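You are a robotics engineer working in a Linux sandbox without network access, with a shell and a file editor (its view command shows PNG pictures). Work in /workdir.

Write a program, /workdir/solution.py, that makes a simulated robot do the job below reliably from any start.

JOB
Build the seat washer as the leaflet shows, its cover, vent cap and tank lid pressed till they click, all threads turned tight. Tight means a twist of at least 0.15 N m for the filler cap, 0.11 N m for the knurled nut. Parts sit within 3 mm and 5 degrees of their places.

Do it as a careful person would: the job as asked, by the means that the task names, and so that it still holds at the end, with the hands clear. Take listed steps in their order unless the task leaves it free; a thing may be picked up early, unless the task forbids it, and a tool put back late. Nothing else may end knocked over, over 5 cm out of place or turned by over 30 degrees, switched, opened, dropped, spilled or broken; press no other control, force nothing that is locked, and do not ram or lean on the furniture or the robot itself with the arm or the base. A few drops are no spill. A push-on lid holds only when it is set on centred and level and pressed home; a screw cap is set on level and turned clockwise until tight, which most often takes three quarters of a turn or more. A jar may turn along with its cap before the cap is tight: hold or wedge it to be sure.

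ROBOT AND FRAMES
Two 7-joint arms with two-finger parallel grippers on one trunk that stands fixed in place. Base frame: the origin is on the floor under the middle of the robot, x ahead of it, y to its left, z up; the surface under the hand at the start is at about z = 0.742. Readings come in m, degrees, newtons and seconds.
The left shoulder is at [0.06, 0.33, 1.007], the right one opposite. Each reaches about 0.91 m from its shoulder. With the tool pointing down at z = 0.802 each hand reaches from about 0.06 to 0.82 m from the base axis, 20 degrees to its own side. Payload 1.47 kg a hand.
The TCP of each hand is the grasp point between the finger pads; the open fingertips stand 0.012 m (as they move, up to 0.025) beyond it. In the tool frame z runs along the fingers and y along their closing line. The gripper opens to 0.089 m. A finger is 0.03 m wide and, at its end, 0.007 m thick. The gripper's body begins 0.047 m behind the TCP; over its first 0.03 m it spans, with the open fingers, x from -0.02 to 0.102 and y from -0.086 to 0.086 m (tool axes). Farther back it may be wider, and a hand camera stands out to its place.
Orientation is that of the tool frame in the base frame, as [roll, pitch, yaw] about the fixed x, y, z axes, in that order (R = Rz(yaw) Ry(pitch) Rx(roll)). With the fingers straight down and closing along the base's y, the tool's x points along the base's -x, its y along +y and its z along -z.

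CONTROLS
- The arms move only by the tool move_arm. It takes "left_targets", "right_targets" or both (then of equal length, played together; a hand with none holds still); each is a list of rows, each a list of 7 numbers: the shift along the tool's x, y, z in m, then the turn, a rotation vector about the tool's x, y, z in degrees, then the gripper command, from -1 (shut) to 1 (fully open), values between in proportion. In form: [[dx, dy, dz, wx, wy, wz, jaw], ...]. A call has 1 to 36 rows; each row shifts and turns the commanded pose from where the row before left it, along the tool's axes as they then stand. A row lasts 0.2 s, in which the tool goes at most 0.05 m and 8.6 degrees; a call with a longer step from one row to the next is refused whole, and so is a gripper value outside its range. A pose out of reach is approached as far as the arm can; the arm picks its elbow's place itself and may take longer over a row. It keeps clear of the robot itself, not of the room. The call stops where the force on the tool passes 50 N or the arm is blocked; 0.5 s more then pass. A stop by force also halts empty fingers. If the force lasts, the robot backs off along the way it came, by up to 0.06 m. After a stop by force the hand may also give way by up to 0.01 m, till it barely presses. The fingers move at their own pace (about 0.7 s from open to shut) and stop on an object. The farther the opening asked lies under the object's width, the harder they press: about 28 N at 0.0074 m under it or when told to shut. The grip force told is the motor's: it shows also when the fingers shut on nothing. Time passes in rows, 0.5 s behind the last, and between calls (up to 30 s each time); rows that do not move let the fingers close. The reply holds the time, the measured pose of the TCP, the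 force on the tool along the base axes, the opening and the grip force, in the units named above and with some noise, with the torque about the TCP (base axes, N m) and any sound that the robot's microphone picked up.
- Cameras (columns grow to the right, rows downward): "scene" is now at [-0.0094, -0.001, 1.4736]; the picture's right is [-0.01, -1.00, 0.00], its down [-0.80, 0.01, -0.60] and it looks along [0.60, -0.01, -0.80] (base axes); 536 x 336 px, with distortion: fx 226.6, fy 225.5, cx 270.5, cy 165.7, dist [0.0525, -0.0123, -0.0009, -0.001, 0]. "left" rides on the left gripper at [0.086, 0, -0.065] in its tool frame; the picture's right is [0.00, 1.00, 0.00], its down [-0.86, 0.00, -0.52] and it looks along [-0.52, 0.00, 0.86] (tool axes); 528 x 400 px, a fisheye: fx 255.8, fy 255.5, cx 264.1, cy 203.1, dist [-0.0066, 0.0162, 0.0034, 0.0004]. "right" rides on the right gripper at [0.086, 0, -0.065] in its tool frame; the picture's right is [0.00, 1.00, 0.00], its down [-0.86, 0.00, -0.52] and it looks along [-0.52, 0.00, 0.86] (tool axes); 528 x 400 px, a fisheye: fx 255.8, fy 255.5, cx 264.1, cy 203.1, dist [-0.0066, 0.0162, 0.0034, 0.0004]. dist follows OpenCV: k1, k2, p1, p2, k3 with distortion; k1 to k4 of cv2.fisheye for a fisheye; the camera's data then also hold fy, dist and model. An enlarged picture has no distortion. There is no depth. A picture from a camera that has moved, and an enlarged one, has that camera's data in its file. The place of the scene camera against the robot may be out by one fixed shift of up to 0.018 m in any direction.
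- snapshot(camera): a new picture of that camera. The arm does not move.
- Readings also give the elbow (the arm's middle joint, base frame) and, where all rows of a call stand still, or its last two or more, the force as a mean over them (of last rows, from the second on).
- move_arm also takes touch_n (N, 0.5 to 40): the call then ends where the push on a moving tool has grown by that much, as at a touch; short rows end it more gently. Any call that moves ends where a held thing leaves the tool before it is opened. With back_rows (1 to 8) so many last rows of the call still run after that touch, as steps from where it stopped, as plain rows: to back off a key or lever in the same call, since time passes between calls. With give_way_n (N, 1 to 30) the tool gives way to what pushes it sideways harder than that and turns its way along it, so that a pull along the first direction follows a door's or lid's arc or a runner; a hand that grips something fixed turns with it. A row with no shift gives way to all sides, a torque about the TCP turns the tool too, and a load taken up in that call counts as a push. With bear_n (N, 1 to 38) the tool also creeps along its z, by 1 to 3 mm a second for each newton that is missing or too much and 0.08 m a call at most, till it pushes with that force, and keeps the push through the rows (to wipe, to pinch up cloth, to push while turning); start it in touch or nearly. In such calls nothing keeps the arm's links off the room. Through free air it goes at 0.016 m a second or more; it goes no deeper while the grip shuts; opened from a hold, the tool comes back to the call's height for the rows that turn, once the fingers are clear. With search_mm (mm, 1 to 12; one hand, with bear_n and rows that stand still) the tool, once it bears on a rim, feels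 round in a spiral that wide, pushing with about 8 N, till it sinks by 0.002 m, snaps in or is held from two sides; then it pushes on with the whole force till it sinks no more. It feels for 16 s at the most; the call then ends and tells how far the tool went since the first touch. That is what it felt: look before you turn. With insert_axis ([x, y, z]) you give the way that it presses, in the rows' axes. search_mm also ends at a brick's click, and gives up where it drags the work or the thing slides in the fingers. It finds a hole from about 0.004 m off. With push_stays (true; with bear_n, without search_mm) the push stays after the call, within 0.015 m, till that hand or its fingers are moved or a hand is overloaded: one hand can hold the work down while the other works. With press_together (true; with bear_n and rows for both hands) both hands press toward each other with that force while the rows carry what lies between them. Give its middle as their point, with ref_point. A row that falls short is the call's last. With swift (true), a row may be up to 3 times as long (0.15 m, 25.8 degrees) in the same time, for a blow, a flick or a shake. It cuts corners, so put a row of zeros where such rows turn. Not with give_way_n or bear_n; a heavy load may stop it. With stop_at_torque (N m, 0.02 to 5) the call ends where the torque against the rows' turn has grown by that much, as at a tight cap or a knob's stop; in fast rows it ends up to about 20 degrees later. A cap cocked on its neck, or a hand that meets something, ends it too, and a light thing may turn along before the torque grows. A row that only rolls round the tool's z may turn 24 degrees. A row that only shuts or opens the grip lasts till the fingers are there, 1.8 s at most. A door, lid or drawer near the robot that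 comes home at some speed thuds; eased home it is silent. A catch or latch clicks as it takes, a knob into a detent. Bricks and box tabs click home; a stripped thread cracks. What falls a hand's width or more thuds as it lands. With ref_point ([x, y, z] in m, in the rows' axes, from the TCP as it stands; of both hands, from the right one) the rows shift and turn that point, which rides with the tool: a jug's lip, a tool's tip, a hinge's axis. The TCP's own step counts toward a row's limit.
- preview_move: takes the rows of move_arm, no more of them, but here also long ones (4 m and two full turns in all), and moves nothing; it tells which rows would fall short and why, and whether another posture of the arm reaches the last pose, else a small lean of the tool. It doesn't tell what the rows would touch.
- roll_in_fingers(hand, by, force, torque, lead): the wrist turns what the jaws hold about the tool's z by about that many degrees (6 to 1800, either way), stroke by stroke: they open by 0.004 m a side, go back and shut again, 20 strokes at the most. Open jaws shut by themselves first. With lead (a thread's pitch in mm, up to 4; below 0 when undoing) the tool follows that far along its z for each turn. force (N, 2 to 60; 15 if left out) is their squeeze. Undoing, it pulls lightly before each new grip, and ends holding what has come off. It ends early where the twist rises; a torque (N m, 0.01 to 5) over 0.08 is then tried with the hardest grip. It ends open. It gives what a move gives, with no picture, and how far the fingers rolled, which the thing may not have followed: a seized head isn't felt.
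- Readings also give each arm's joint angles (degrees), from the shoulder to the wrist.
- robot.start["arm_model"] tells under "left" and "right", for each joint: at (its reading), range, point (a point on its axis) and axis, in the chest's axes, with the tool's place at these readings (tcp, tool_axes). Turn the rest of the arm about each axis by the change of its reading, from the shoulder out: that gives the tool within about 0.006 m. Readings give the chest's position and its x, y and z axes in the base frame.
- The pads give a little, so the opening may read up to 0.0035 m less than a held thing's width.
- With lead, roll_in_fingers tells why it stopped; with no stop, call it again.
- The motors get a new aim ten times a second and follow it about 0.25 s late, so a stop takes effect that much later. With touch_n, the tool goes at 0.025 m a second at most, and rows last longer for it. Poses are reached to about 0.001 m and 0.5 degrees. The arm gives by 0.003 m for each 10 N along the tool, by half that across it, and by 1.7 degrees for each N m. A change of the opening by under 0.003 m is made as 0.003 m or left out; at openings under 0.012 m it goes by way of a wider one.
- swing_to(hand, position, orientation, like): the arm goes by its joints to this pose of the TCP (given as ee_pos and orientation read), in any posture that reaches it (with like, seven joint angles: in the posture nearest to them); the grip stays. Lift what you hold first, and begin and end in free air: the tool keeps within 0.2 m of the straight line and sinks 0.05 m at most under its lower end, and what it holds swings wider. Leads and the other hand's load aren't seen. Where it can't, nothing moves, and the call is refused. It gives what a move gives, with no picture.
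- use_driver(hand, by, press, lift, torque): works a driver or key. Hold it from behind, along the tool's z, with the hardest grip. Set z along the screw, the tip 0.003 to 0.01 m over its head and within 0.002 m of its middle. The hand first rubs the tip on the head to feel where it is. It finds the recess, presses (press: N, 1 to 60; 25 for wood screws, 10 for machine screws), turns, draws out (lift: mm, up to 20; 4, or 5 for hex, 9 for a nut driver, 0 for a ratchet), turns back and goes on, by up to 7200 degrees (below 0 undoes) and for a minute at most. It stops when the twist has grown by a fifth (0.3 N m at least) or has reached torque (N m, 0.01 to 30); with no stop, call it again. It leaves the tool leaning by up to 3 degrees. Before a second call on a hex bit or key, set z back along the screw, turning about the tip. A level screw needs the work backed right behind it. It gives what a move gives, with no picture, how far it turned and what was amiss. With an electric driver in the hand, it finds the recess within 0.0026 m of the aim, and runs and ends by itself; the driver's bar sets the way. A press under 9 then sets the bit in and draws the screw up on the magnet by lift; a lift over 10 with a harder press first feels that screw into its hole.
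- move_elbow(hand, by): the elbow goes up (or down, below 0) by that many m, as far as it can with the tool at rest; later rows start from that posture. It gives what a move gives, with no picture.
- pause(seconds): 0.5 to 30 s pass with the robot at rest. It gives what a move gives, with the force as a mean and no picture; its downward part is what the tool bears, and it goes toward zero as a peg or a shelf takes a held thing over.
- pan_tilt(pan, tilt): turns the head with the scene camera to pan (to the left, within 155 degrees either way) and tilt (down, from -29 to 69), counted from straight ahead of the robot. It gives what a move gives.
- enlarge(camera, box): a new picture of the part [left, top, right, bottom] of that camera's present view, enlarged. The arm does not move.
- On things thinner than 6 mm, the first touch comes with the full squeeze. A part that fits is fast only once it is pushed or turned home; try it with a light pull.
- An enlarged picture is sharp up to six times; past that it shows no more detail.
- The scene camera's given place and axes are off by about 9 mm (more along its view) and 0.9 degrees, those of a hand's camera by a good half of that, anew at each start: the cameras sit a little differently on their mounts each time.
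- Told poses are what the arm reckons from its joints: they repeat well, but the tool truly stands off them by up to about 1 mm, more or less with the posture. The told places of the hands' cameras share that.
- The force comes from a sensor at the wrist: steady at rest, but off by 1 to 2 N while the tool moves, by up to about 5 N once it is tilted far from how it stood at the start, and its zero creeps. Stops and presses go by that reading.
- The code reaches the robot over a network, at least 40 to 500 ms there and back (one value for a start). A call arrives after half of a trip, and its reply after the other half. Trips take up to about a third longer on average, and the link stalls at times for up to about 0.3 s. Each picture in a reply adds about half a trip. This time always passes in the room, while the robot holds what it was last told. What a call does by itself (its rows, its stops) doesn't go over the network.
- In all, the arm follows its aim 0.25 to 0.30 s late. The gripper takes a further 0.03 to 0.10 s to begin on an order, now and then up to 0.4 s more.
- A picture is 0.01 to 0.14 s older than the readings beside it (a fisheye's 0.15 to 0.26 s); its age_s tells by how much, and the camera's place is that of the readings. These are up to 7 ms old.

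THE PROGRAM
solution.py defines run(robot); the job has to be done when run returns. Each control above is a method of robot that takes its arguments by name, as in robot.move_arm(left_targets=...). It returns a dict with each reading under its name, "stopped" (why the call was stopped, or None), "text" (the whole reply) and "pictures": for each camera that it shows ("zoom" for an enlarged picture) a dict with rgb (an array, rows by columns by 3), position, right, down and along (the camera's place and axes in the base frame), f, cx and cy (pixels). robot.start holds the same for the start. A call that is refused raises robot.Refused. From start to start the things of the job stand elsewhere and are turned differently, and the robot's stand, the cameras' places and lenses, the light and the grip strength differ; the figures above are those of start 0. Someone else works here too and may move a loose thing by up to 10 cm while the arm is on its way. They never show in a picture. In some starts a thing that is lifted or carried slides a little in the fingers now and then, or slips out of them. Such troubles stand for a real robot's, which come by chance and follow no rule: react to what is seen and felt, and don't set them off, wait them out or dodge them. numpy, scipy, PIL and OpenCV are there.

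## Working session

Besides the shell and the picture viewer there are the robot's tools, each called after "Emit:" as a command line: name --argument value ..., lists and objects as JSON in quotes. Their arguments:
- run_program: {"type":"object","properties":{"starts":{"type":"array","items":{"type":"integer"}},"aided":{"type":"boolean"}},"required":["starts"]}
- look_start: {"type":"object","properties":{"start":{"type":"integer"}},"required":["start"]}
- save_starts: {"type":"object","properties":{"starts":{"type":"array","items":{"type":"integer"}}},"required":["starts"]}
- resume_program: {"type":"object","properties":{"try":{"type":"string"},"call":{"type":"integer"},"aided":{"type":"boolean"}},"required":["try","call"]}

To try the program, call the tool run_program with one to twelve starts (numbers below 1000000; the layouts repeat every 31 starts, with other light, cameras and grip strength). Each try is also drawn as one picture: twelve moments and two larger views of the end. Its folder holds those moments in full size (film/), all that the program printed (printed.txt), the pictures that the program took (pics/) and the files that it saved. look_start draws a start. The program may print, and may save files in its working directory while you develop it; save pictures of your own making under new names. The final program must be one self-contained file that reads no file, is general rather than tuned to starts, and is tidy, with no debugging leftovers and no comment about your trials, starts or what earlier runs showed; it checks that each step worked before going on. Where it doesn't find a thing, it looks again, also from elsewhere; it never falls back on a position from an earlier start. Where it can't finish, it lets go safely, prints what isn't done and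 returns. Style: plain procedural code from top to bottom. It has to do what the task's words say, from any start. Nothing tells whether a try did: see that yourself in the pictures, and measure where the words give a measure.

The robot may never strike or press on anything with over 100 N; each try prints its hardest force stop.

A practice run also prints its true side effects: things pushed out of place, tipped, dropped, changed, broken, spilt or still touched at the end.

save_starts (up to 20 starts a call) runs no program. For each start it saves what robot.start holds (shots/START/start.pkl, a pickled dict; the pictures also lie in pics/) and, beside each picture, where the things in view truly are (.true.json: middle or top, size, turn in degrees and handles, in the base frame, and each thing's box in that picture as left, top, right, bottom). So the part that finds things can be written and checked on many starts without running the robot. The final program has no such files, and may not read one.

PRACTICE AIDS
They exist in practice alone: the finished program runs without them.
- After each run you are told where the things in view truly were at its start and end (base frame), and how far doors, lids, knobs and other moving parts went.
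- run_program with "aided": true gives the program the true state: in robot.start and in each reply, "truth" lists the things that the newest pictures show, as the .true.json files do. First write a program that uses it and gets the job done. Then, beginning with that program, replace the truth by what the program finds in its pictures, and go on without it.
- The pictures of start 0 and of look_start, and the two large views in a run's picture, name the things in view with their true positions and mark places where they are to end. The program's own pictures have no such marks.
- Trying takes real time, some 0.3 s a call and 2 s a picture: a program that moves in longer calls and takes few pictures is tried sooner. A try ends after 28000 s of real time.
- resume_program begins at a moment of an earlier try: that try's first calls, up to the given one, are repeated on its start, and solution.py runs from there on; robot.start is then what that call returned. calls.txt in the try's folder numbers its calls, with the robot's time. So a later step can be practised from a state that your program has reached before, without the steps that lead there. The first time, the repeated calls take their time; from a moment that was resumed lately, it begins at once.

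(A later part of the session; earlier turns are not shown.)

```bash
cd /workdir; cat src/e_looking* src/e_survey*
```

```text
# ---------------------------------------------------------------- looking

FOUND, CLEARLY = 0.4, 0.75        # shares of a model's edges that a close look shows
SOFT = ("seal", "foam", "boot")   # the kinds that give in the fingers


def enlarged(hand, box, rows=None):
    zoom = call("enlarge", camera=hand, box=[int(side) for side in box])["pictures"]["zoom"]
    return develop({"rgb": zoom["rgb"][:rows], "f": zoom["f"], "centre": np.array([zoom["cx"], zoom["cy"]]),
                    "camera": tool(hand) @ now["mount"][hand], "tool": tool(hand), "gap": opening(hand)})


def wide(hand):
    """A wide picture of what lies beyond the fingers."""
    return enlarged(hand, (114, 0, 414, 300), 436)


def look(hand, point, size):
    """A picture round a point, size pixels of the fisheye wide."""
    local = carry(inverse(tool(hand) @ now["mount"][hand]), point)
    middle = (264, 203) + 256 * unit(local[:2]) * np.arctan2(np.hypot(*local[:2]), local[2])
    corner_at = np.clip(middle - size / 2, 0, (528 - size, 400 - size))
    return enlarged(hand, [*corner_at, *corner_at + size])


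def calibrate(hand):
    """Finds where the camera truly sits on the hand, from the outline of the fingers at two openings."""
    now["mount"][hand], views = CAMERA_MOUNT, []
    for gap, box in ((20, (199, 180, 329, 310)), (FULLY_OPEN, (124, 190, 404, 400))):
        grip(hand, gap)
        views.append((dict(enlarged(hand, box), camera=CAMERA_MOUNT), hand_shape(opening(hand))))
    now["mount"][hand] = mount_from(views)


def mount_from(views):
    best = (0, np.eye(4))
    for depth in np.arange(-12, 13, 2.0):
        right, down, _ = CAMERA_MOUNT[:3, :3].T
        pose = shift(*unit(Z * fingertip(20) - CAMERA_MOUNT[:3, 3]) * depth)
        _, pose = sweep([views[0][0]], views[0][1], [pose], grid(0.8, (right, 13), (down, 13)), 0.8, None)
        pose, share, _ = refine(views, pose, (8, 8, 8, 0.8, 0.8, 0.8), None, expected=np.eye(4),
                                windows=(1.5, 1.5, 1.0, 0.6, 0.4, 0.3))
        if share > best[0]:
            best = (share, pose)
    return FINGER_OFFSET @ inverse(best[1]) @ CAMERA_MOUNT


def body(name):
    return SHAPES[things[name]["kind"]], things[name]["pose"]


def bodies(*without):
    return [body(name) for name in things if name not in without]


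def middle_of(name):
    model, pose = body(name)
    return carry(pose, Z * model["height"] / 2)


def relocate(name, pose):
    """Puts a thing at a new pose in the robot's mind; what is fitted to the base goes with it."""
    change = pose @ inverse(things[name]["pose"])
    things[name]["pose"] = pose
    if name == "base":
        for thing in things.values():
            if thing["fitted"]:
                thing["pose"] = change @ thing["pose"]


def sight(picture, name, reach, slack, least=0, step=0.7):
    """Looks for a thing within reach of where it is thought to be. Returns the share of its edges that were found."""
    model, pose = body(name)
    others = bodies(name)
    _, found = sweep([picture], model, [pose], grid(step, (X, reach), (Y, reach)), step, others)
    expected = shift(*(found - pose)[:3, 3] * (reach > 2)) @ pose
    found, share, count = refine([(picture, model)], found, slack, others, expected=expected)
    if count < 20 or share < max(least, FOUND):
        return 0
    relocate(name, found)
    return share


def sight_askew(picture, name, poses, rise, least):
    """Looks for a part that leans, or stands up to rise higher than in one of the poses."""
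    model, others = SHAPES[things[name]["kind"]], bodies(name)
    poses = [turn(turn(Z * heading)[:3, 0] * lean, carry(pose, Z * model["height"] / 2)) @ pose for pose in poses
             for lean in (0, 8, 16, 24) for heading in range(0, 360, 45 if lean else 360)]
    _, pose = sweep([picture], model, poses, grid(1.3, (X, 7), (Y, 7), (Z, rise / 2 + 2)) + Z * rise / 2, 1.3, others)
    pose, share, count = refine([(picture, model)], pose, (3, 3, 3, 6, 6, 3), others, windows=(2, 1.5, 1, 0.6, 0.4))
    if count < 20 or share < max(least, FOUND):
        return 0
    things[name]["pose"] = pose
    return share


def sight_held(picture, name, in_hand):
    """Finds how a part sits in the fingers; it may have slid along them or turned between them."""
    kind, others, hand_pose = things[name]["kind"], bodies(name), picture["tool"]
    squash = np.diag([1, min(picture["gap"] / PINCHES[kind][0].width, 1) if kind in SOFT else 1, 1, 1])
    views, axes, expected = [(picture, SHAPES[kind])], hand_pose[:3, :3], hand_pose @ squash @ in_hand
    pose, share, _ = refine(views, expected, (0.6, 0.3, 0.5, 0.5, 1, 1), others, axes, expected)
    pad = carry(hand_pose, Z * (fingertip(picture["gap"]) - 8))
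    poses = [turn(axes[:, 1] * pitch, pad) @ expected for pitch in range(-24, 25, 4)]
    _, slid = sweep([picture], SHAPES[kind], poses, grid(1, (axes[:, 0], 12), (axes[:, 2], 14)), 1, others)
    slid, slid_share, _ = refine(views, slid, (3, 0.3, 3, 0.5, 4, 1), others, axes)
    if slid_share > share + 0.08:
        pose, share = slid, slid_share
    things[name]["pose"] = hand_pose @ inverse(squash) @ inverse(hand_pose) @ pose
    things[name]["pose"][:3, :3] = Rotation.from_matrix(things[name]["pose"][:3, :3]).as_matrix()
    return share
# ---------------------------------------------------------------- finding the parts on the table
# How each kind looks from above, the easiest to find first: a ring (radius, height) on which it shows one colour,
# that colour (logarithms of red to green, blue to green and brightness, against the mat), and how much it glints.

LOOKS = {
    "base": (55, 24, (-0.57, 0.18, -0.57), 0.3),
    "clean": (22, 95, (-0.5, 0.44, -0.5), 0.4),
    "cover": (20, 50, (-0.65, 0.18, -0.55), 0.4),
    "waste": (20, 90, (-0.05, 0.1, -0.6), 0.3),
    "lid": (20, 12, (-0.06, 0.17, -0.9), 0.25),
    "boot": (15, 36, (-0.06, 0.17, -1.8), 0.4),
    "cap": (14, 24, (-0.38, 0.66, -0.55), 0.3),
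    "foam": (14, 18, (0.04, -0.6, -0.05), 0.25),
    "float": (10, 18, (0.48, -0.5, -0.28), 0.25),
    "seal": (9.5, 8.5, (0.68, -0.09, -0.57), 0.3),
    "vent": (24.5, 22, (-0.04, 0.13, 0.28), 0.25),
    "impeller": (18, 12, (-0.04, 0.12, 0.26), 0.25),
    "motor": (12, 54, (-0.05, 0.14, 0.05), 0.5),
    "strainer": (9, 23, (-0.05, 0.14, -0.15), 0.35),
    "stand": (13.5, 30, (0.15, -0.2, -0.2), 0.35),
    "nut": (7, 13, (0.15, -0.7, -0.3), 0.7),
    "nozzle": (5, 40, (-0.06, 0.17, -1.1), 0.45),
}
TABLE = grid(5, (X, 240), (Y, 500)) + (625, 0, FLOOR)   # the places that the hands can reach
VIEWPOINTS = ([(520, 220), (720, 220), (720, -40), (720, -300), (520, -300), (520, -40)],
              [(620, -400), (620, -170), (620, 80), (620, 340)])
POSSIBLE, LIKELY, SURE = 0.26, 0.34, 0.42               # merits of a match in wide pictures


def colours(picture):
    """The picture's colours measured against the mat, which is the warmest of the pale surfaces."""
    if "colours" not in picture:
        tone = np.log(cv2.GaussianBlur(picture["rgb"].astype(np.float32), (0, 0), 1.0) + 8)
        spots = tone[::5, ::5].reshape(-1, 3)
        pale = spots[(np.ptp(spots, axis=1) < 0.5) & (spots[:, 1] > np.percentile(spots[:, 1], 90) - 0.5)]
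        warmth = pale[:, 1] - pale[:, 2]
        tone -= np.median(pale[warmth >= np.percentile(warmth, 70)], 0)
        picture["colours"] = np.dstack([tone[..., 0] - tone[..., 1], tone[..., 2] - tone[..., 1], tone.mean(2)])
    return picture["colours"]


def likeness(pictures, kind, places):
    """For each place on the table, how far it shows a patch of the colour of that kind of part."""
    radius, height, colour, glint = LOOKS[kind]
    leeway = np.array([0.06 + 0.25 * abs(colour[0]), 0.06 + 0.25 * abs(colour[1]), glint])
    spots = places[:, None] + np.vstack([ring(radius, height, 8), ring(SHAPES[kind]["radius"] + 12, height, 8)])[:, :3]
    total, count = 0, 0.5
    for picture in pictures:
        match = np.exp(-np.square((colours(picture) - colour) / leeway).sum(2) / 2).astype(np.float32)
        at = pixels(picture, spots)
        seen, found = in_frame(picture, at[:, :8]).all(1), sample(match, at)
        total, count = total + seen * (found[:, :8].mean(1) - 0.5 * found[:, 8:].mean(1)), count + seen
    return total / count


def on_its_side(model):
    return shift(z=model["radius"]) @ turn(Y * 90) @ shift(z=-model["height"] / 2)


def postures(kind, spacing):
    """The ways in which a part can rest on a place, turned in steps of about that many mm at its rim."""
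    model = SHAPES[kind]
    yaws = np.linspace(0, 360, 2 * int(np.pi * model["radius"] / spacing), endpoint=False)
    if kind == "base":
        return [turn(Z * yaw) for yaw in yaws]
    if kind == "cover":
        return [np.eye(4)] + [turn(Z * yaw) @ on_its_side(model) for yaw in yaws]
    if kind in OBLONG:
        return [turn(Z * yaw) for yaw in yaws[yaws < 180]]
    return [np.eye(4)]


def beyond_area(points):
    low, high = now["area"]
    return np.linalg.norm(np.maximum(np.maximum(low - points[..., :2], points[..., :2] - high), 0), axis=-1)


def search(pictures, kind, places, others):
    """The likeliest pose of a part at one of the places, beside the things already known, and its merit."""
    model = SHAPES[kind]
    patch = np.maximum(likeness(pictures, kind, places), 0) * np.exp(-(beyond_area(places) / 110) ** 2)
    for other_model, pose in others:
        if not (kind == "nozzle" and other_model is SHAPES["stand"]):
            live = np.flatnonzero(patch > 0.02)
            gaps = distance(other_model["solids"], carry(inverse(pose), places[live] + Z * 6))
            patch[live[gaps < LOOKS[kind][0]]] = 0
    size = model["height"] / 2 if kind == "cover" else model["radius"]
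    step, reach = max(2, size / 30), min(5 + size / 4, 25)
    shifts, rests = grid(step, (X, reach), (Y, reach)), postures(kind, 2.5 * step)
    best, least = (0, None), max(0.04, patch.max() / 5)
    for batch in range(8):
        guesses = []
        while patch.max() > least and len(guesses) < min(60 / len(rests), 3 + 4 * batch):
            strength, place = patch.max(), places[patch.argmax()]
            for _ in range(3):
                near = np.linalg.norm(places - place, axis=1) < size + 4
                place = np.average(places[near], 0, patch[near] ** 2 + 1e-9)
            patch[near | (patch == strength)] = 0
            poses = [shift(*place) @ rest for rest in rests]
            guesses.append((sweep(pictures, model, poses, shifts, step, None)[0] * strength ** 0.3, strength, poses))
        for _, strength, poses in sorted(guesses, key=lambda guess: -guess[0])[:2]:
            _, rough = sweep(pictures, model, poses, shifts, step)
            fine, share, count = refine([(picture, model) for picture in pictures], rough, (5, 5, 2, 0.3, 0.3, 8), others,
                                        windows=(2 * step, 1.5 * step, 2, 1.5))
            was, middle = carry(rough, Z * model["height"] / 2), carry(fine, Z * model["height"] / 2)
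            pose = shift(*(middle - was)[:2]) @ turn(Z * turn_of(fine @ inverse(rough))[2], was) @ rough
            best = max(best, (share * strength ** 0.3 * min(1, count / 60), pose), key=lambda found: found[0])
        if best[0] > SURE + 0.06 * max(2 - batch, 0):
            break
    return best


def kind_of(name):
    return name.split()[-1]


def redness(pictures, point):
    return sum(sample(colours(picture), pixels(picture, point[None]))[0, 0] for picture in pictures)


def turn_end_for_end(pictures, slack, windows):
    """Tells by its lip which way round the cover lies. Returns whether that is not as it was thought."""
    model, pose = body("cover")
    merits = []
    for way_round in [pose] + [pose @ shift(z=length) @ turn(X * 180) for length in (90, 97, 104)]:
        way_round, share, count = refine([(picture, model) for picture in pictures], way_round, slack, bodies("cover"), windows=windows)
        lip = carry(way_round, ring(21, 102)[:, :3])
        tints = np.concatenate([sample(colours(picture), pixels(picture, lip))[in_frame(picture, pixels(picture, lip)), 0]
                                for picture in pictures] + [[0]])
        merits.append((count * (share - 0.4) * np.mean(tints < LOOKS["cover"][2][0] / 2), way_round))
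    if DEBUG: note('   ends', [round(merit[0], 1) for merit in merits])
    best = max(range(len(merits)), key=lambda k: merits[k][0])
    if best:
        things["cover"]["pose"] = merits[best][1]
    return best > 0


def find(name, pictures, places, least):
    """Searches the pictures for a loose thing and notes its pose if the match is good enough."""
    others = [body(known) for known in things if known != name and not things[known]["fitted"]]
    merit, pose = search(pictures, kind_of(name), places, others)
    if merit <= least:
        return False
    if name == "base":   # its ends look alike: the red switch tells them apart, and later how it stood before
        pose = max(pose, pose @ turn(Z * 180), key=lambda way_round: way_round[:3, 0] @ things[name]["pose"][:3, 0]
                   if name in things else redness(pictures, carry(way_round, (*SWITCH, 28))))
    if name == "nozzle" and "stand" in things and np.linalg.norm((pose - things["stand"]["pose"])[:2, 3]) < 12:
        pose = shift(z=5) @ pose
    things.setdefault(name, {"kind": kind_of(name), "pose": pose, "fitted": False})
    relocate(name, pose)
    if name == "cover" and lying(pose):
        turn_end_for_end(pictures, (5, 5, 1, 0.3, 0.3, 4), (4, 3, 2, 1.5))
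    return True


def places_round(name):
    return grid(5, (X, 140), (Y, 140)) + (*middle_of(name)[:2], FLOOR)


def overview(x, y):
    """A wide picture from high over a place on the table."""
    hand = "left" if y > 90 else "right"
    pose = pointing(0, 14)
    pose[:3, 3] = (np.clip(x, 440, 740), y, FLOOR + 358) - pose[:3, :3] @ CAMERA_MOUNT[:3, 3]
    take_turn(hand)
    swing(hand, leaned(hand, pose))
    grip(hand, FULLY_OPEN)
    return wide(hand)


def survey():
    """Finds everything on the table; for what is in doubt it looks again from other places."""
    names = [name for kind in LOOKS for name in (("first seal", "second seal") if kind == "seal" else (kind,))]
    now["area"], pictures = (TABLE[:, :2].min(0), TABLE[:, :2].max(0)), []
    for viewpoints, least in zip(VIEWPOINTS, (LIKELY, POSSIBLE)):
        if all(name in things or name == "stand" for name in names):
            break
        pictures += [overview(*viewpoint) for viewpoint in viewpoints]
        for name in names:
            if name not in things and find(name, pictures, TABLE, POSSIBLE if name == "stand" else least) and len(things) > 9:
                middles = np.array([middle_of(known)[:2] for known in things])
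                now["area"] = (middles.min(0) - 30, middles.max(0) + 30)
    if "base" not in things:
        raise Trouble("the base is nowhere to be seen")


def seek(name):
    """Looks for a thing that isn't where it was: first round that place, then all over the table."""
    pictures = []
    if name in things:
        x, y, _ = middle_of(name)
        for offset in ((20, 0), (-80, 90), (110, -90)):
            pictures.append(overview(x + offset[0], y + offset[1]))
            if find(name, pictures, places_round(name), SURE):
                return
    pictures += [overview(*viewpoint) for viewpoint in VIEWPOINTS[0]]
    if not find(name, pictures, TABLE, POSSIBLE):
        raise Trouble("it is nowhere to be seen")


def keep_track(picture):
    """Notes the new places of loose things that have been moved. Returns whether there are any."""
    moved = False
    for name in [name for name in things if not things[name]["fitted"]]:
        model, pose = body(name)
        if in_frame(picture, pixels(picture, middle_of(name))) and len(outline(picture, model, pose, bodies(name))) > 40:
            _, pose = sweep([picture], model, [pose], grid(2, (X, 6), (Y, 6)), 2)
            share = refine([(picture, model)], pose, (3, 3, 2, 0.3, 0.3, 3), bodies(name), windows=(4, 2, 1.5))[1]
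            before = middle_of(name)
            if share < 0.5 and find(name, [picture], places_round(name), max(share + 0.1, SURE)):
                moved |= np.linalg.norm(middle_of(name) - before) > 8
    return moved
```

```bash
cd /workdir; cat src/f_planning* src/g_handling*
```

```text
# ---------------------------------------------------------------- planning
# The ways to pinch each kind of part, the best first: its width there, the heights over its foot between which the
# pads touch it, the bearing of the line that the fingers close along (None: any), and how far they squeeze.

Pinch = namedtuple("Pinch", "width low high closing squeeze")
PINCHES = {
    "seal": [Pinch(25.8, 1.2, 8.5, None, 2.8)],
    "boot": [Pinch(42.6, 26, 36, None, 11)],
    "motor": [Pinch(35.6, 35, 54, None, 8)],
    "impeller": [Pinch(46.8, 1.5, 12, None, 8)],
    "nut": [Pinch(21.6, 5, 13, None, 14)],
    "cover": [Pinch(58, 74, 97, None, 8)],
    "foam": [Pinch(43.6, 9, 18, None, 4.5)],
    "vent": [Pinch(58.4, 4, 21, None, 8)],
    "clean": [Pinch(58.6, 68, 95, 0, 8), Pinch(32, 98, 114, None, 8)],
    "strainer": [Pinch(30.8, 16, 23, None, 6)],
    "cap": [Pinch(41.6, 5, 23, None, 8)],
    "waste": [Pinch(59, 70, 96, 0, 8), Pinch(9, 71, 87, None, 9)],
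    "float": [Pinch(29.8, 5, 18, None, 6)],
    "lid": [Pinch(16.3, 14, 27.5, 0, 8), Pinch(48, 14, 27.5, 90, 8)],
    "nozzle": [Pinch(54.2, 62, 80, 0, 8), Pinch(12.6, 62, 80, 90, 8)],
}
LEEWAY = 14           # how much wider than a part the fingers are opened round it
EASY, HARD = 36, 60   # the costs of a plan that needs no second thought, and of one that is a last resort

# A plan takes a part from its start to a goal with one hand; hold is the tool's pose in the part's frame.
Plan = namedtuple("Plan", "cost name hand pinch hold start goal", defaults=[None] * 6)


def hold(pinch, spin, tilt):
    """The tool's pose on a standing part. A tilted pad is set off so that its low corner does the holding."""
    aside = np.clip(0.4 * tilt, -12, 12) * (pinch.high - pinch.low < 15)
    tip = pinch.low + (15 - abs(aside)) * np.sin(np.radians(abs(tilt)))
    middle = (tip + pinch.high) / 2
    depth = (middle - tip) / np.cos(np.radians(tilt))
    return shift(z=middle) @ pointing(spin, tilt) @ shift(aside, 0, depth - fingertip(pinch.width))


def side_hold(pinch, spin, tilt):
    """The tool's pose on a round part that lies on its side."""
    return shift(z=pinch.high - 17) @ pointing(spin, tilt) @ shift(z=min(14, pinch.width / 2 - 3) - fingertip(pinch.width))


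def lying(pose):
    return abs(pose[2, 2]) < 0.7


def squared(pose, kind):
    """The pose of a part that leans, set upright about its middle; the fingers needn't lean with it."""
    half = SHAPES[kind]["height"] / 2
    return pose if lying(pose) else levelled(pose @ shift(z=half)) @ shift(z=-half)


def room(poses, gap, others):
    """For each pose of the tool, how near the hand comes to the other things."""
    balls = hand_balls(gap)
    points = np.einsum("nij,bj->nbi", poses[:, :3, :3], balls[:, :3]) + poses[:, None, :3, 3]
    nearest = np.full(points.shape[:2], 40.0)
    for model, pose in others:
        local = carry(inverse(pose), points)
        near = ((np.hypot(local[..., 0], local[..., 1]) < model["radius"] + balls[:, 3] + 40)
                & (local[..., 2] < model["height"] + balls[:, 3] + 40))
        gaps = distance(model["solids"], local[near]) - np.broadcast_to(balls[:, 3], near.shape)[near]
        nearest[near] = np.minimum(nearest[near], gaps)
    over_table = np.where(balls[:, 3] > 5, points[..., 2] - balls[:, 3] - FLOOR, 40)
    return np.minimum(nearest, over_table).min(1)


def trespass(poses):
    """How far the hand stands out over the area of the parts, where it isn't known what stands."""
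    balls = hand_balls(60)
    points = np.einsum("nij,bj->nbi", poses[:, :3, :3], balls[:, :3]) + poses[:, None, :3, 3]
    low, high = now["area"]
    beyond = np.maximum(np.maximum(low[1] - points[..., 1], points[..., 1] - high[1]), points[..., 0] - high[0])
    return np.maximum(beyond + balls[:, 3] - 0.5 * np.maximum(points[..., 2] - FLOOR - 150, 0), 0).max(1)


def view_blocked(poses, point, others):
    """For each pose of the tool, whether something stands between its camera and a point."""
    eyes = (poses @ CAMERA_MOUNT)[:, None, :3, 3]
    points = point + (eyes - point) * np.linspace(0.3, 0.9, 7)[:, None]
    return np.min([distance(model["solids"], carry(inverse(pose), points)).min(1) for model, pose in others], 0) < 2


def costs(hand, poses, gap, others, point, rise, ease):
    """How bad each pose of the tool is for working at a point, coming from rise above it; a tilt of ease costs one."""
    reach = np.minimum(spare_reach(hand, poses), spare_reach(hand, raised(poses, rise)))
    roll, tilt = np.abs(wrist_roll(hand, poses)), np.degrees(np.arccos(np.clip(-poses[:, 2, 2], -1, 1)))
    live = (reach > 4) & (roll < 150) & (np.abs(poses[:, 2, 1]) < 0.2) & (tilt < 76)
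    cost = np.where(live, (tilt / ease) ** 2 + (tilt > 2) + (roll / 90) ** 3 + 60 / np.maximum(reach, 1), np.inf)
    if live.any():
        poses = poses[live]
        free = np.min([room(raised(poses, by), gap, others) for by in (0, rise / 2, rise)], 0)
        cost[live] += (np.where(free > 0.5, 60 / (np.maximum(free, 0) + 1), np.inf) + trespass(poses) / 5
                       + 6 * view_blocked(poses, point, others))
    return cost


def cheapest(plans):
    return min(plans, key=lambda plan: plan.cost, default=Plan(np.inf))


def plan_move(name, start, goal, rise, others):
    """Chooses the hand and its hold on a part, and which way round the part is to come to its goal."""
    kind, best = things[name]["kind"], Plan(np.inf)
    start = squared(start, kind)
    if lying(start):
        holding_it, tilts, ease = side_hold, (75, 90, 60, 105) if lying(goal) else (45, 60, 30, 75), 25
    else:
        holding_it, tilts, ease = hold, range(0, 41, 4), 8.5
    for rank, pinch in enumerate(PINCHES[kind]):
        spins = np.arange(0, 360, 15) if pinch.closing is None else np.array([pinch.closing - 90, pinch.closing + 90])
        matching = (spins[:, None] - spins) % (180 if kind in OBLONG else 1) == 0
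        for tilt in [sign * tilt for tilt in tilts for sign in (1, -1) if tilt or sign > 0]:
            if not lying(start) and 2 * (tilt / ease) ** 2 + 8 * rank > best.cost:
                break
            holds = np.array([holding_it(pinch, spin, tilt) for spin in spins])
            fits = room(raised(holds, FLOOR + 500), pinch.width + LEEWAY, [(SHAPES[kind], shift(z=FLOOR + 500))]) > 1
            for hand in SIDE:
                taking = costs(hand, start @ holds, pinch.width + LEEWAY + 4, others, carry(start, Z * pinch.high), 40, ease)
                if taking.min() < best.cost:
                    leaving = costs(hand, goal @ holds, pinch.width + 8, others, carry(goal, Z * rise), rise + 8, ease)
                    both = np.where(matching & fits[:, None], taking[:, None] + leaving, np.inf) + 8 * rank
                    first, last = np.unravel_index(both.argmin(), both.shape)
                    best = cheapest([best, Plan(both.min(), name, hand, pinch, holds[first], start,
                                                goal @ holds[last] @ inverse(holds[first]))])
    return best


def free_places(name, others):
    """A few places among the parts where there is room to set one down, those that both hands reach first."""
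    radius, (low, high) = SHAPES[things[name]["kind"]]["radius"], now["area"]
    places = grid(15, (X, 300), (Y, 500)) + (*(low + high) / 2, FLOOR)
    places = places[((places[:, :2] > low + 20 + radius) & (places[:, :2] < high - 20 - radius)).all(1)]
    free = np.min([distance(model["solids"], carry(inverse(pose), places + Z * 15)) for model, pose in others], 0) - radius
    reach = np.array([np.linalg.norm((places - shoulder(hand))[:, :2], axis=1) for hand in SIDE])
    worth = np.minimum(free, 45) - np.maximum(reach.max(0) - 660, 0) / 8 - np.maximum(reach.min(0) - 660, 0)
    chosen = []
    for k in np.argsort(-worth):
        if free[k] > 12 and len(chosen) < 6 and all(np.linalg.norm(places[k] - place) > 50 for place in chosen):
            chosen.append(places[k])
    return chosen


def plan_relay(name, goal, rise, others, keep_off=()):
    """Plans to set a part down on a free place from which it is easier to take to its goal."""
    start, best = things[name]["pose"], Plan(np.inf)
    rests = [turn(Z * yaw) for yaw in ((0, 45, 90, 135) if things[name]["kind"] in OBLONG else (0,))]
    if lying(start):
        rests += [turn(Z * yaw) @ on_its_side(SHAPES[things[name]["kind"]]) for yaw in (120, 180, 240)]
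    for place in free_places(name, [*others, *keep_off]):
        for stop in [shift(*place) @ rest for rest in rests]:
            if best.cost > EASY - 6 and (not lying(stop) or clearance(name, stop, others) > 8):
                there = plan_move(name, start, stop, 20, others)
                if there.cost < best.cost:
                    onward = plan_move(name, stop, goal, rise, others)
                    best = cheapest([best, there._replace(cost=max(there.cost, onward.cost))])
    return best


def clearance(name, pose, others):
    points = carry(pose, SHAPES[things[name]["kind"]]["edges"][:, :3])
    return min(distance(model["solids"], carry(inverse(place), points)).min() for model, place in others)


def plan_part(step, others):
    """Plans to take a step's part to its place, or else to a better start. Returns whether it gets to its place too."""
    goal = place_of(step)
    direct = plan_move(step.name, things[step.name]["pose"], goal, step.entry, others)
    if direct.cost > EASY:
        relay = plan_relay(step.name, goal, step.entry, others)
        if relay.cost < direct.cost - 10:
            return relay, False
    return direct, True


def plan_step(step):
    """The next move toward a step; where its part is hemmed in, that is to set a neighbour aside."""
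    plan, final = plan_part(step, bodies(step.name))
    round_it = (shape([tube(90, 0, 100)], [ring(90, 0)]), shift(*middle_of(step.name)[:2], FLOOR))
    for later in STEPS[STEPS.index(step) + 1:]:
        if plan.cost > HARD and later.name in things and np.linalg.norm(middle_of(later.name) - middle_of(step.name)) < 190:
            without = plan_part(step, bodies(step.name, later.name))[0]
            if without.cost < plan.cost - 15:
                aside = plan_relay(later.name, place_of(later), later.entry, bodies(later.name), [round_it])
                if aside.cost < plan.cost - 15:
                    plan, final = aside._replace(cost=max(aside.cost, without.cost)), False
    if not np.isfinite(plan.cost):
        now["lost"] = step.name
        raise Trouble("no hand can get at it")
    return plan, final
# ---------------------------------------------------------------- handling parts

def place_of(step, like=None):
    """Where a step's part belongs; of the poses that come to the same, the one turned most like another."""
    pose = things[step.parent]["pose"] @ shift(*step.place)
    if like is None:
        return pose
    spin = bearing((inverse(pose) @ like)[:3, 0])
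    return pose @ turn(Z * (180 * np.round(spin / 180) if step.name in OBLONG else spin))


def sight_washer(picture, step):
    """Finds afresh what is built so far, and on it the part that carries a step's part. Returns whether it was seen."""
    base = levelled(things["base"]["pose"])
    relocate("base", raised(base, FLOOR - base[2, 3]))
    built = [done for done in STEPS[:STEPS.index(step)] if things[done.name]["fitted"]]
    for done in built:
        things[done.name]["pose"] = place_of(done, things[done.name]["pose"])
    names, base = ["base"] + [done.name for done in built], things["base"]["pose"]
    washer = joined([(body(name)[0], (inverse(base) @ things[name]["pose"])[:3, 3]) for name in names])
    views, others, slack = [(picture, washer)], bodies(*names), (3, 3, 1, 0.15, 0.15, 1)
    pose, share, count = refine(views, base, slack, others)
    if share < CLEARLY:
        _, moved = sweep([picture], washer, [base @ turn(Z * yaw) for yaw in np.arange(-3, 3.1, 0.75)],
                         grid(1, (X, 10), (Y, 10)), 1, others)
        moved, moved_share, _ = refine(views, moved, slack, others)
        if moved_share > share + 0.08:
            pose, share = moved, moved_share
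    if DEBUG: note('   washer', round(share, 2), count, dstr(base, pose), pstr(pose)); _mark2(picture, pose)
    if count < 30 or share < FOUND:
        return False
    relocate("base", pose)
    if step.parent != "base":
        sight(picture, step.parent, 1.4, (1, 1, 0.2, 0.5, 0.5, 1))
    return True


def sight_loose(picture, name):
    """Finds a loose part exactly. It may stand tilted, or lie the other way round."""
    before = things[name]["pose"]
    share = sight(picture, name, 8, (3, 3, 0.7, 0.2, 0.2, 3))
    if share < 0.85 and not lying(before):
        share = sight_askew(picture, name, [before], 4, share + 0.1) or share
    if not share:
        now["lost"] = name
        raise Trouble("it isn't where it was")
    if name == "cover" and lying(before) and turn_end_for_end([picture], (3, 3, 0.7, 0.2, 0.2, 3), (2, 1.5, 1, 0.6)):
        raise Trouble("it lies the other way round")


def pick(plan):
    """Takes a part and returns its pose in the tool's frame."""
    name, hand = plan.name, plan.hand
    grasp = plan.start @ plan.hold
    take_turn(hand)
    swing(hand, at_height(hand, grasp, HIGH))
    grip(hand, plan.pinch.width + LEEWAY)
    if keep_track(wide(hand)):
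        raise Trouble("something has been moved")
    top = carry(things[name]["pose"], body(name)[0]["edges"][:, :3])[:, 2].max()
    rise = top + 12 - carry(grasp, hand_balls(opening(hand))[:, :3])[:, 2].min()
    go(hand, at_height(hand, grasp, max(OVER_ALL, grasp[2, 3] + rise + 10 - FLOOR)))
    lower(hand, leaned(hand, raised(grasp, rise)))
    sight_loose(look(hand, middle_of(name), 280 if name in OBLONG or lying(plan.start) else 200), name)
    grasp = squared(things[name]["pose"], things[name]["kind"]) @ plan.hold
    lower(hand, raised(grasp, min(rise - 3, 40)), grasp)
    take_hold(hand, plan.pinch)
    now["held"] = plan._replace(start=things[name]["pose"])
    seen = inverse(tool(hand)) @ things[name]["pose"]
    in_hand = turn(Y * turn_of(seen @ plan.hold)[1]) @ inverse(plan.hold)
    middle = carry(plan.hold, Z * fingertip(plan.pinch.width))
    in_hand[:3, 3] += (carry(seen, middle) - carry(in_hand, middle)) * (1, 0, 1)
    now["in hand"] = in_hand


def held_pose():
    return tool(now["held"].hand) @ now["in hand"]


def tool_for(pose):
    """The pose of the tool that has the held part in this pose."""
    return pose @ inverse(now["in hand"])


def convey(goal):
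    """Carries the held part over whatever stands near its way, and lowers it to the goal."""
    name, hand = now["held"].name, now["held"].hand
    start, end = tool(hand), tool_for(goal)
    track = np.linspace(start[:2, 3], end[:2, 3], 12)
    tops = [carry(pose, model["edges"][:, :3])[:, 2].max() for model, pose in bodies(name)
            if np.linalg.norm(track - pose[:2, 3], axis=1).min() < model["radius"] + 130]
    hangs = max(pose[2, 3] - carry(pose @ now["in hand"], body(name)[0]["edges"][:, :3])[:, 2].min() for pose in (start, end))
    level = max(max(tops, default=FLOOR) + 20 + max(hangs, 30), start[2, 3] + 30, end[2, 3] + 20)
    go(hand, leaned(hand, raised(start, 30)), step=15, within=99)
    go(hand, leaned(hand, raised(start, level - start[2, 3])), leaned(hand, raised(end, level - end[2, 3])), end)


def see_held(picture):
    """Notes how the held part sits in the fingers now."""
    name = now["held"].name
    share = sight_held(picture, name, now["in hand"])
    now["in hand"] = inverse(picture["tool"]) @ things[name]["pose"]
    return share


def within_room(pose, rise):
    """Whether the hand can bring the held part down into a pose, as it sits in the fingers."""
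    held, poses = now["held"], np.array([tool_for(raised(pose, by)) for by in (0, rise)])
    return spare_reach(held.hand, poses).min() > -1 and room(poses, held.pinch.width, bodies(held.name)).min() > -1


def press(hand, axis, force, rows, **options):
    now["told"][hand] = None
    return call("move_arm", **{hand + "_targets": [row(hand)] * int(np.clip(rows, 6, 36))}, bear_n=force,
                insert_axis=(axis @ tool(hand)[:3, :3]).tolist(), **options)


def let_go(hand, pinch):
    now["held"] = None
    grip(hand, pinch.width + 8)
    go(hand, leaned(hand, raised(tool(hand), min(pinch.high - pinch.low + 15, 40))), step=12, within=99)


def set_down(pose):
    """Sets the held part down on the table."""
    held = now["held"]
    convey(raised(pose, 30))
    see_held(look(held.hand, carry(held_pose(), Z * held.pinch.high), 280))
    go(held.hand, tool_for(raised(pose, 8)), step=15)
    move(held.hand, tool_for(raised(pose, -5)), step=2, touch_n=2.5)
    things[held.name]["pose"] = pose
    let_go(held.hand, held.pinch)


def height_over(seat, pose):
    return (inverse(seat) @ pose)[2, 3]


def settle(step, feel):
    """Lines the held part up with its place and lowers it in, feeling round for the way in if need be."""
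    hand = now["held"].hand
    picture = look(hand, carry(place_of(step), Z * (step.entry + 15)), 300)
    things[step.name]["pose"] = held_pose()
    if not sight_washer(picture, step):
        now["lost"] = "base"
        raise Trouble("the base isn't where it was")
    if see_held(picture) < FOUND:
        raise Trouble("it doesn't sit in the fingers as it should")
    seat = place_of(step, held_pose())
    if not within_room(seat, step.entry):
        raise Trouble("it has slid too far in the fingers")
    go(hand, tool_for(seat @ shift(z=step.entry + 2)))
    now["heard"] = ""
    move(hand, tool_for(seat @ shift(z=step.rest - 3)), step=4, touch_n=3)
    for options in ({}, {"search_mm": feel}):
        press(hand, -seat[:3, 2], step.push, 6 + (height_over(seat, held_pose()) - step.rest) / 2.5, **options)
        if not holding(hand, now["held"].pinch):
            raise Trouble("it slipped out of the fingers")
        if height_over(seat, held_pose()) < step.rest + 4:
            things[step.name]["pose"] = seat @ shift(z=step.rest)
            return True
    go(hand, tool_for(seat @ shift(z=step.entry + 8)), step=10)
    return False


def check_seated(step, hand, highest):
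    """Looks whether a part sits level in its place, no higher over it than that."""
    name = step.name
    picture = look(hand, middle_of(name), 300)
    sight_washer(picture, step)
    seat = place_of(step, things[name]["pose"])
    things[name]["pose"] = seat @ shift(z=highest)
    share = sight(picture, name, 1.4, (0.7, 0.7, 2, 2, 2, 1))
    if share < 0.85:
        share = sight_askew(picture, name, [seat], min(step.entry, 30), share + 0.1) or share
    pose = things[name]["pose"]
    if DEBUG: note('   seated', name, round(share, 2), dstr(seat, pose))
    if not share:
        now["lost"] = name
        raise Trouble("it isn't in its place")
    if height_over(seat, pose) > highest + 3.5 or angle_between(pose[:3, 2], seat[:3, 2]) > 5:
        raise Trouble("it doesn't sit right")


def put_on(step):
    """Fetches a step's part and sets it in its place."""
    for _ in range(4):
        plan, final = plan_step(step)
        pick(plan)
        if final:
            break
        set_down(plan.goal)
    else:
        raise Trouble("no hand can get it there")
    convey(place_of(step, plan.goal) @ shift(z=step.entry + 8))
    if not any(settle(step, feel) for feel in (3, 4, 5)):
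        raise Trouble("it doesn't go in")
    let_go(plan.hand, plan.pinch)
    check_seated(step, plan.hand, step.rest)
    things[step.name]["fitted"] = True
```

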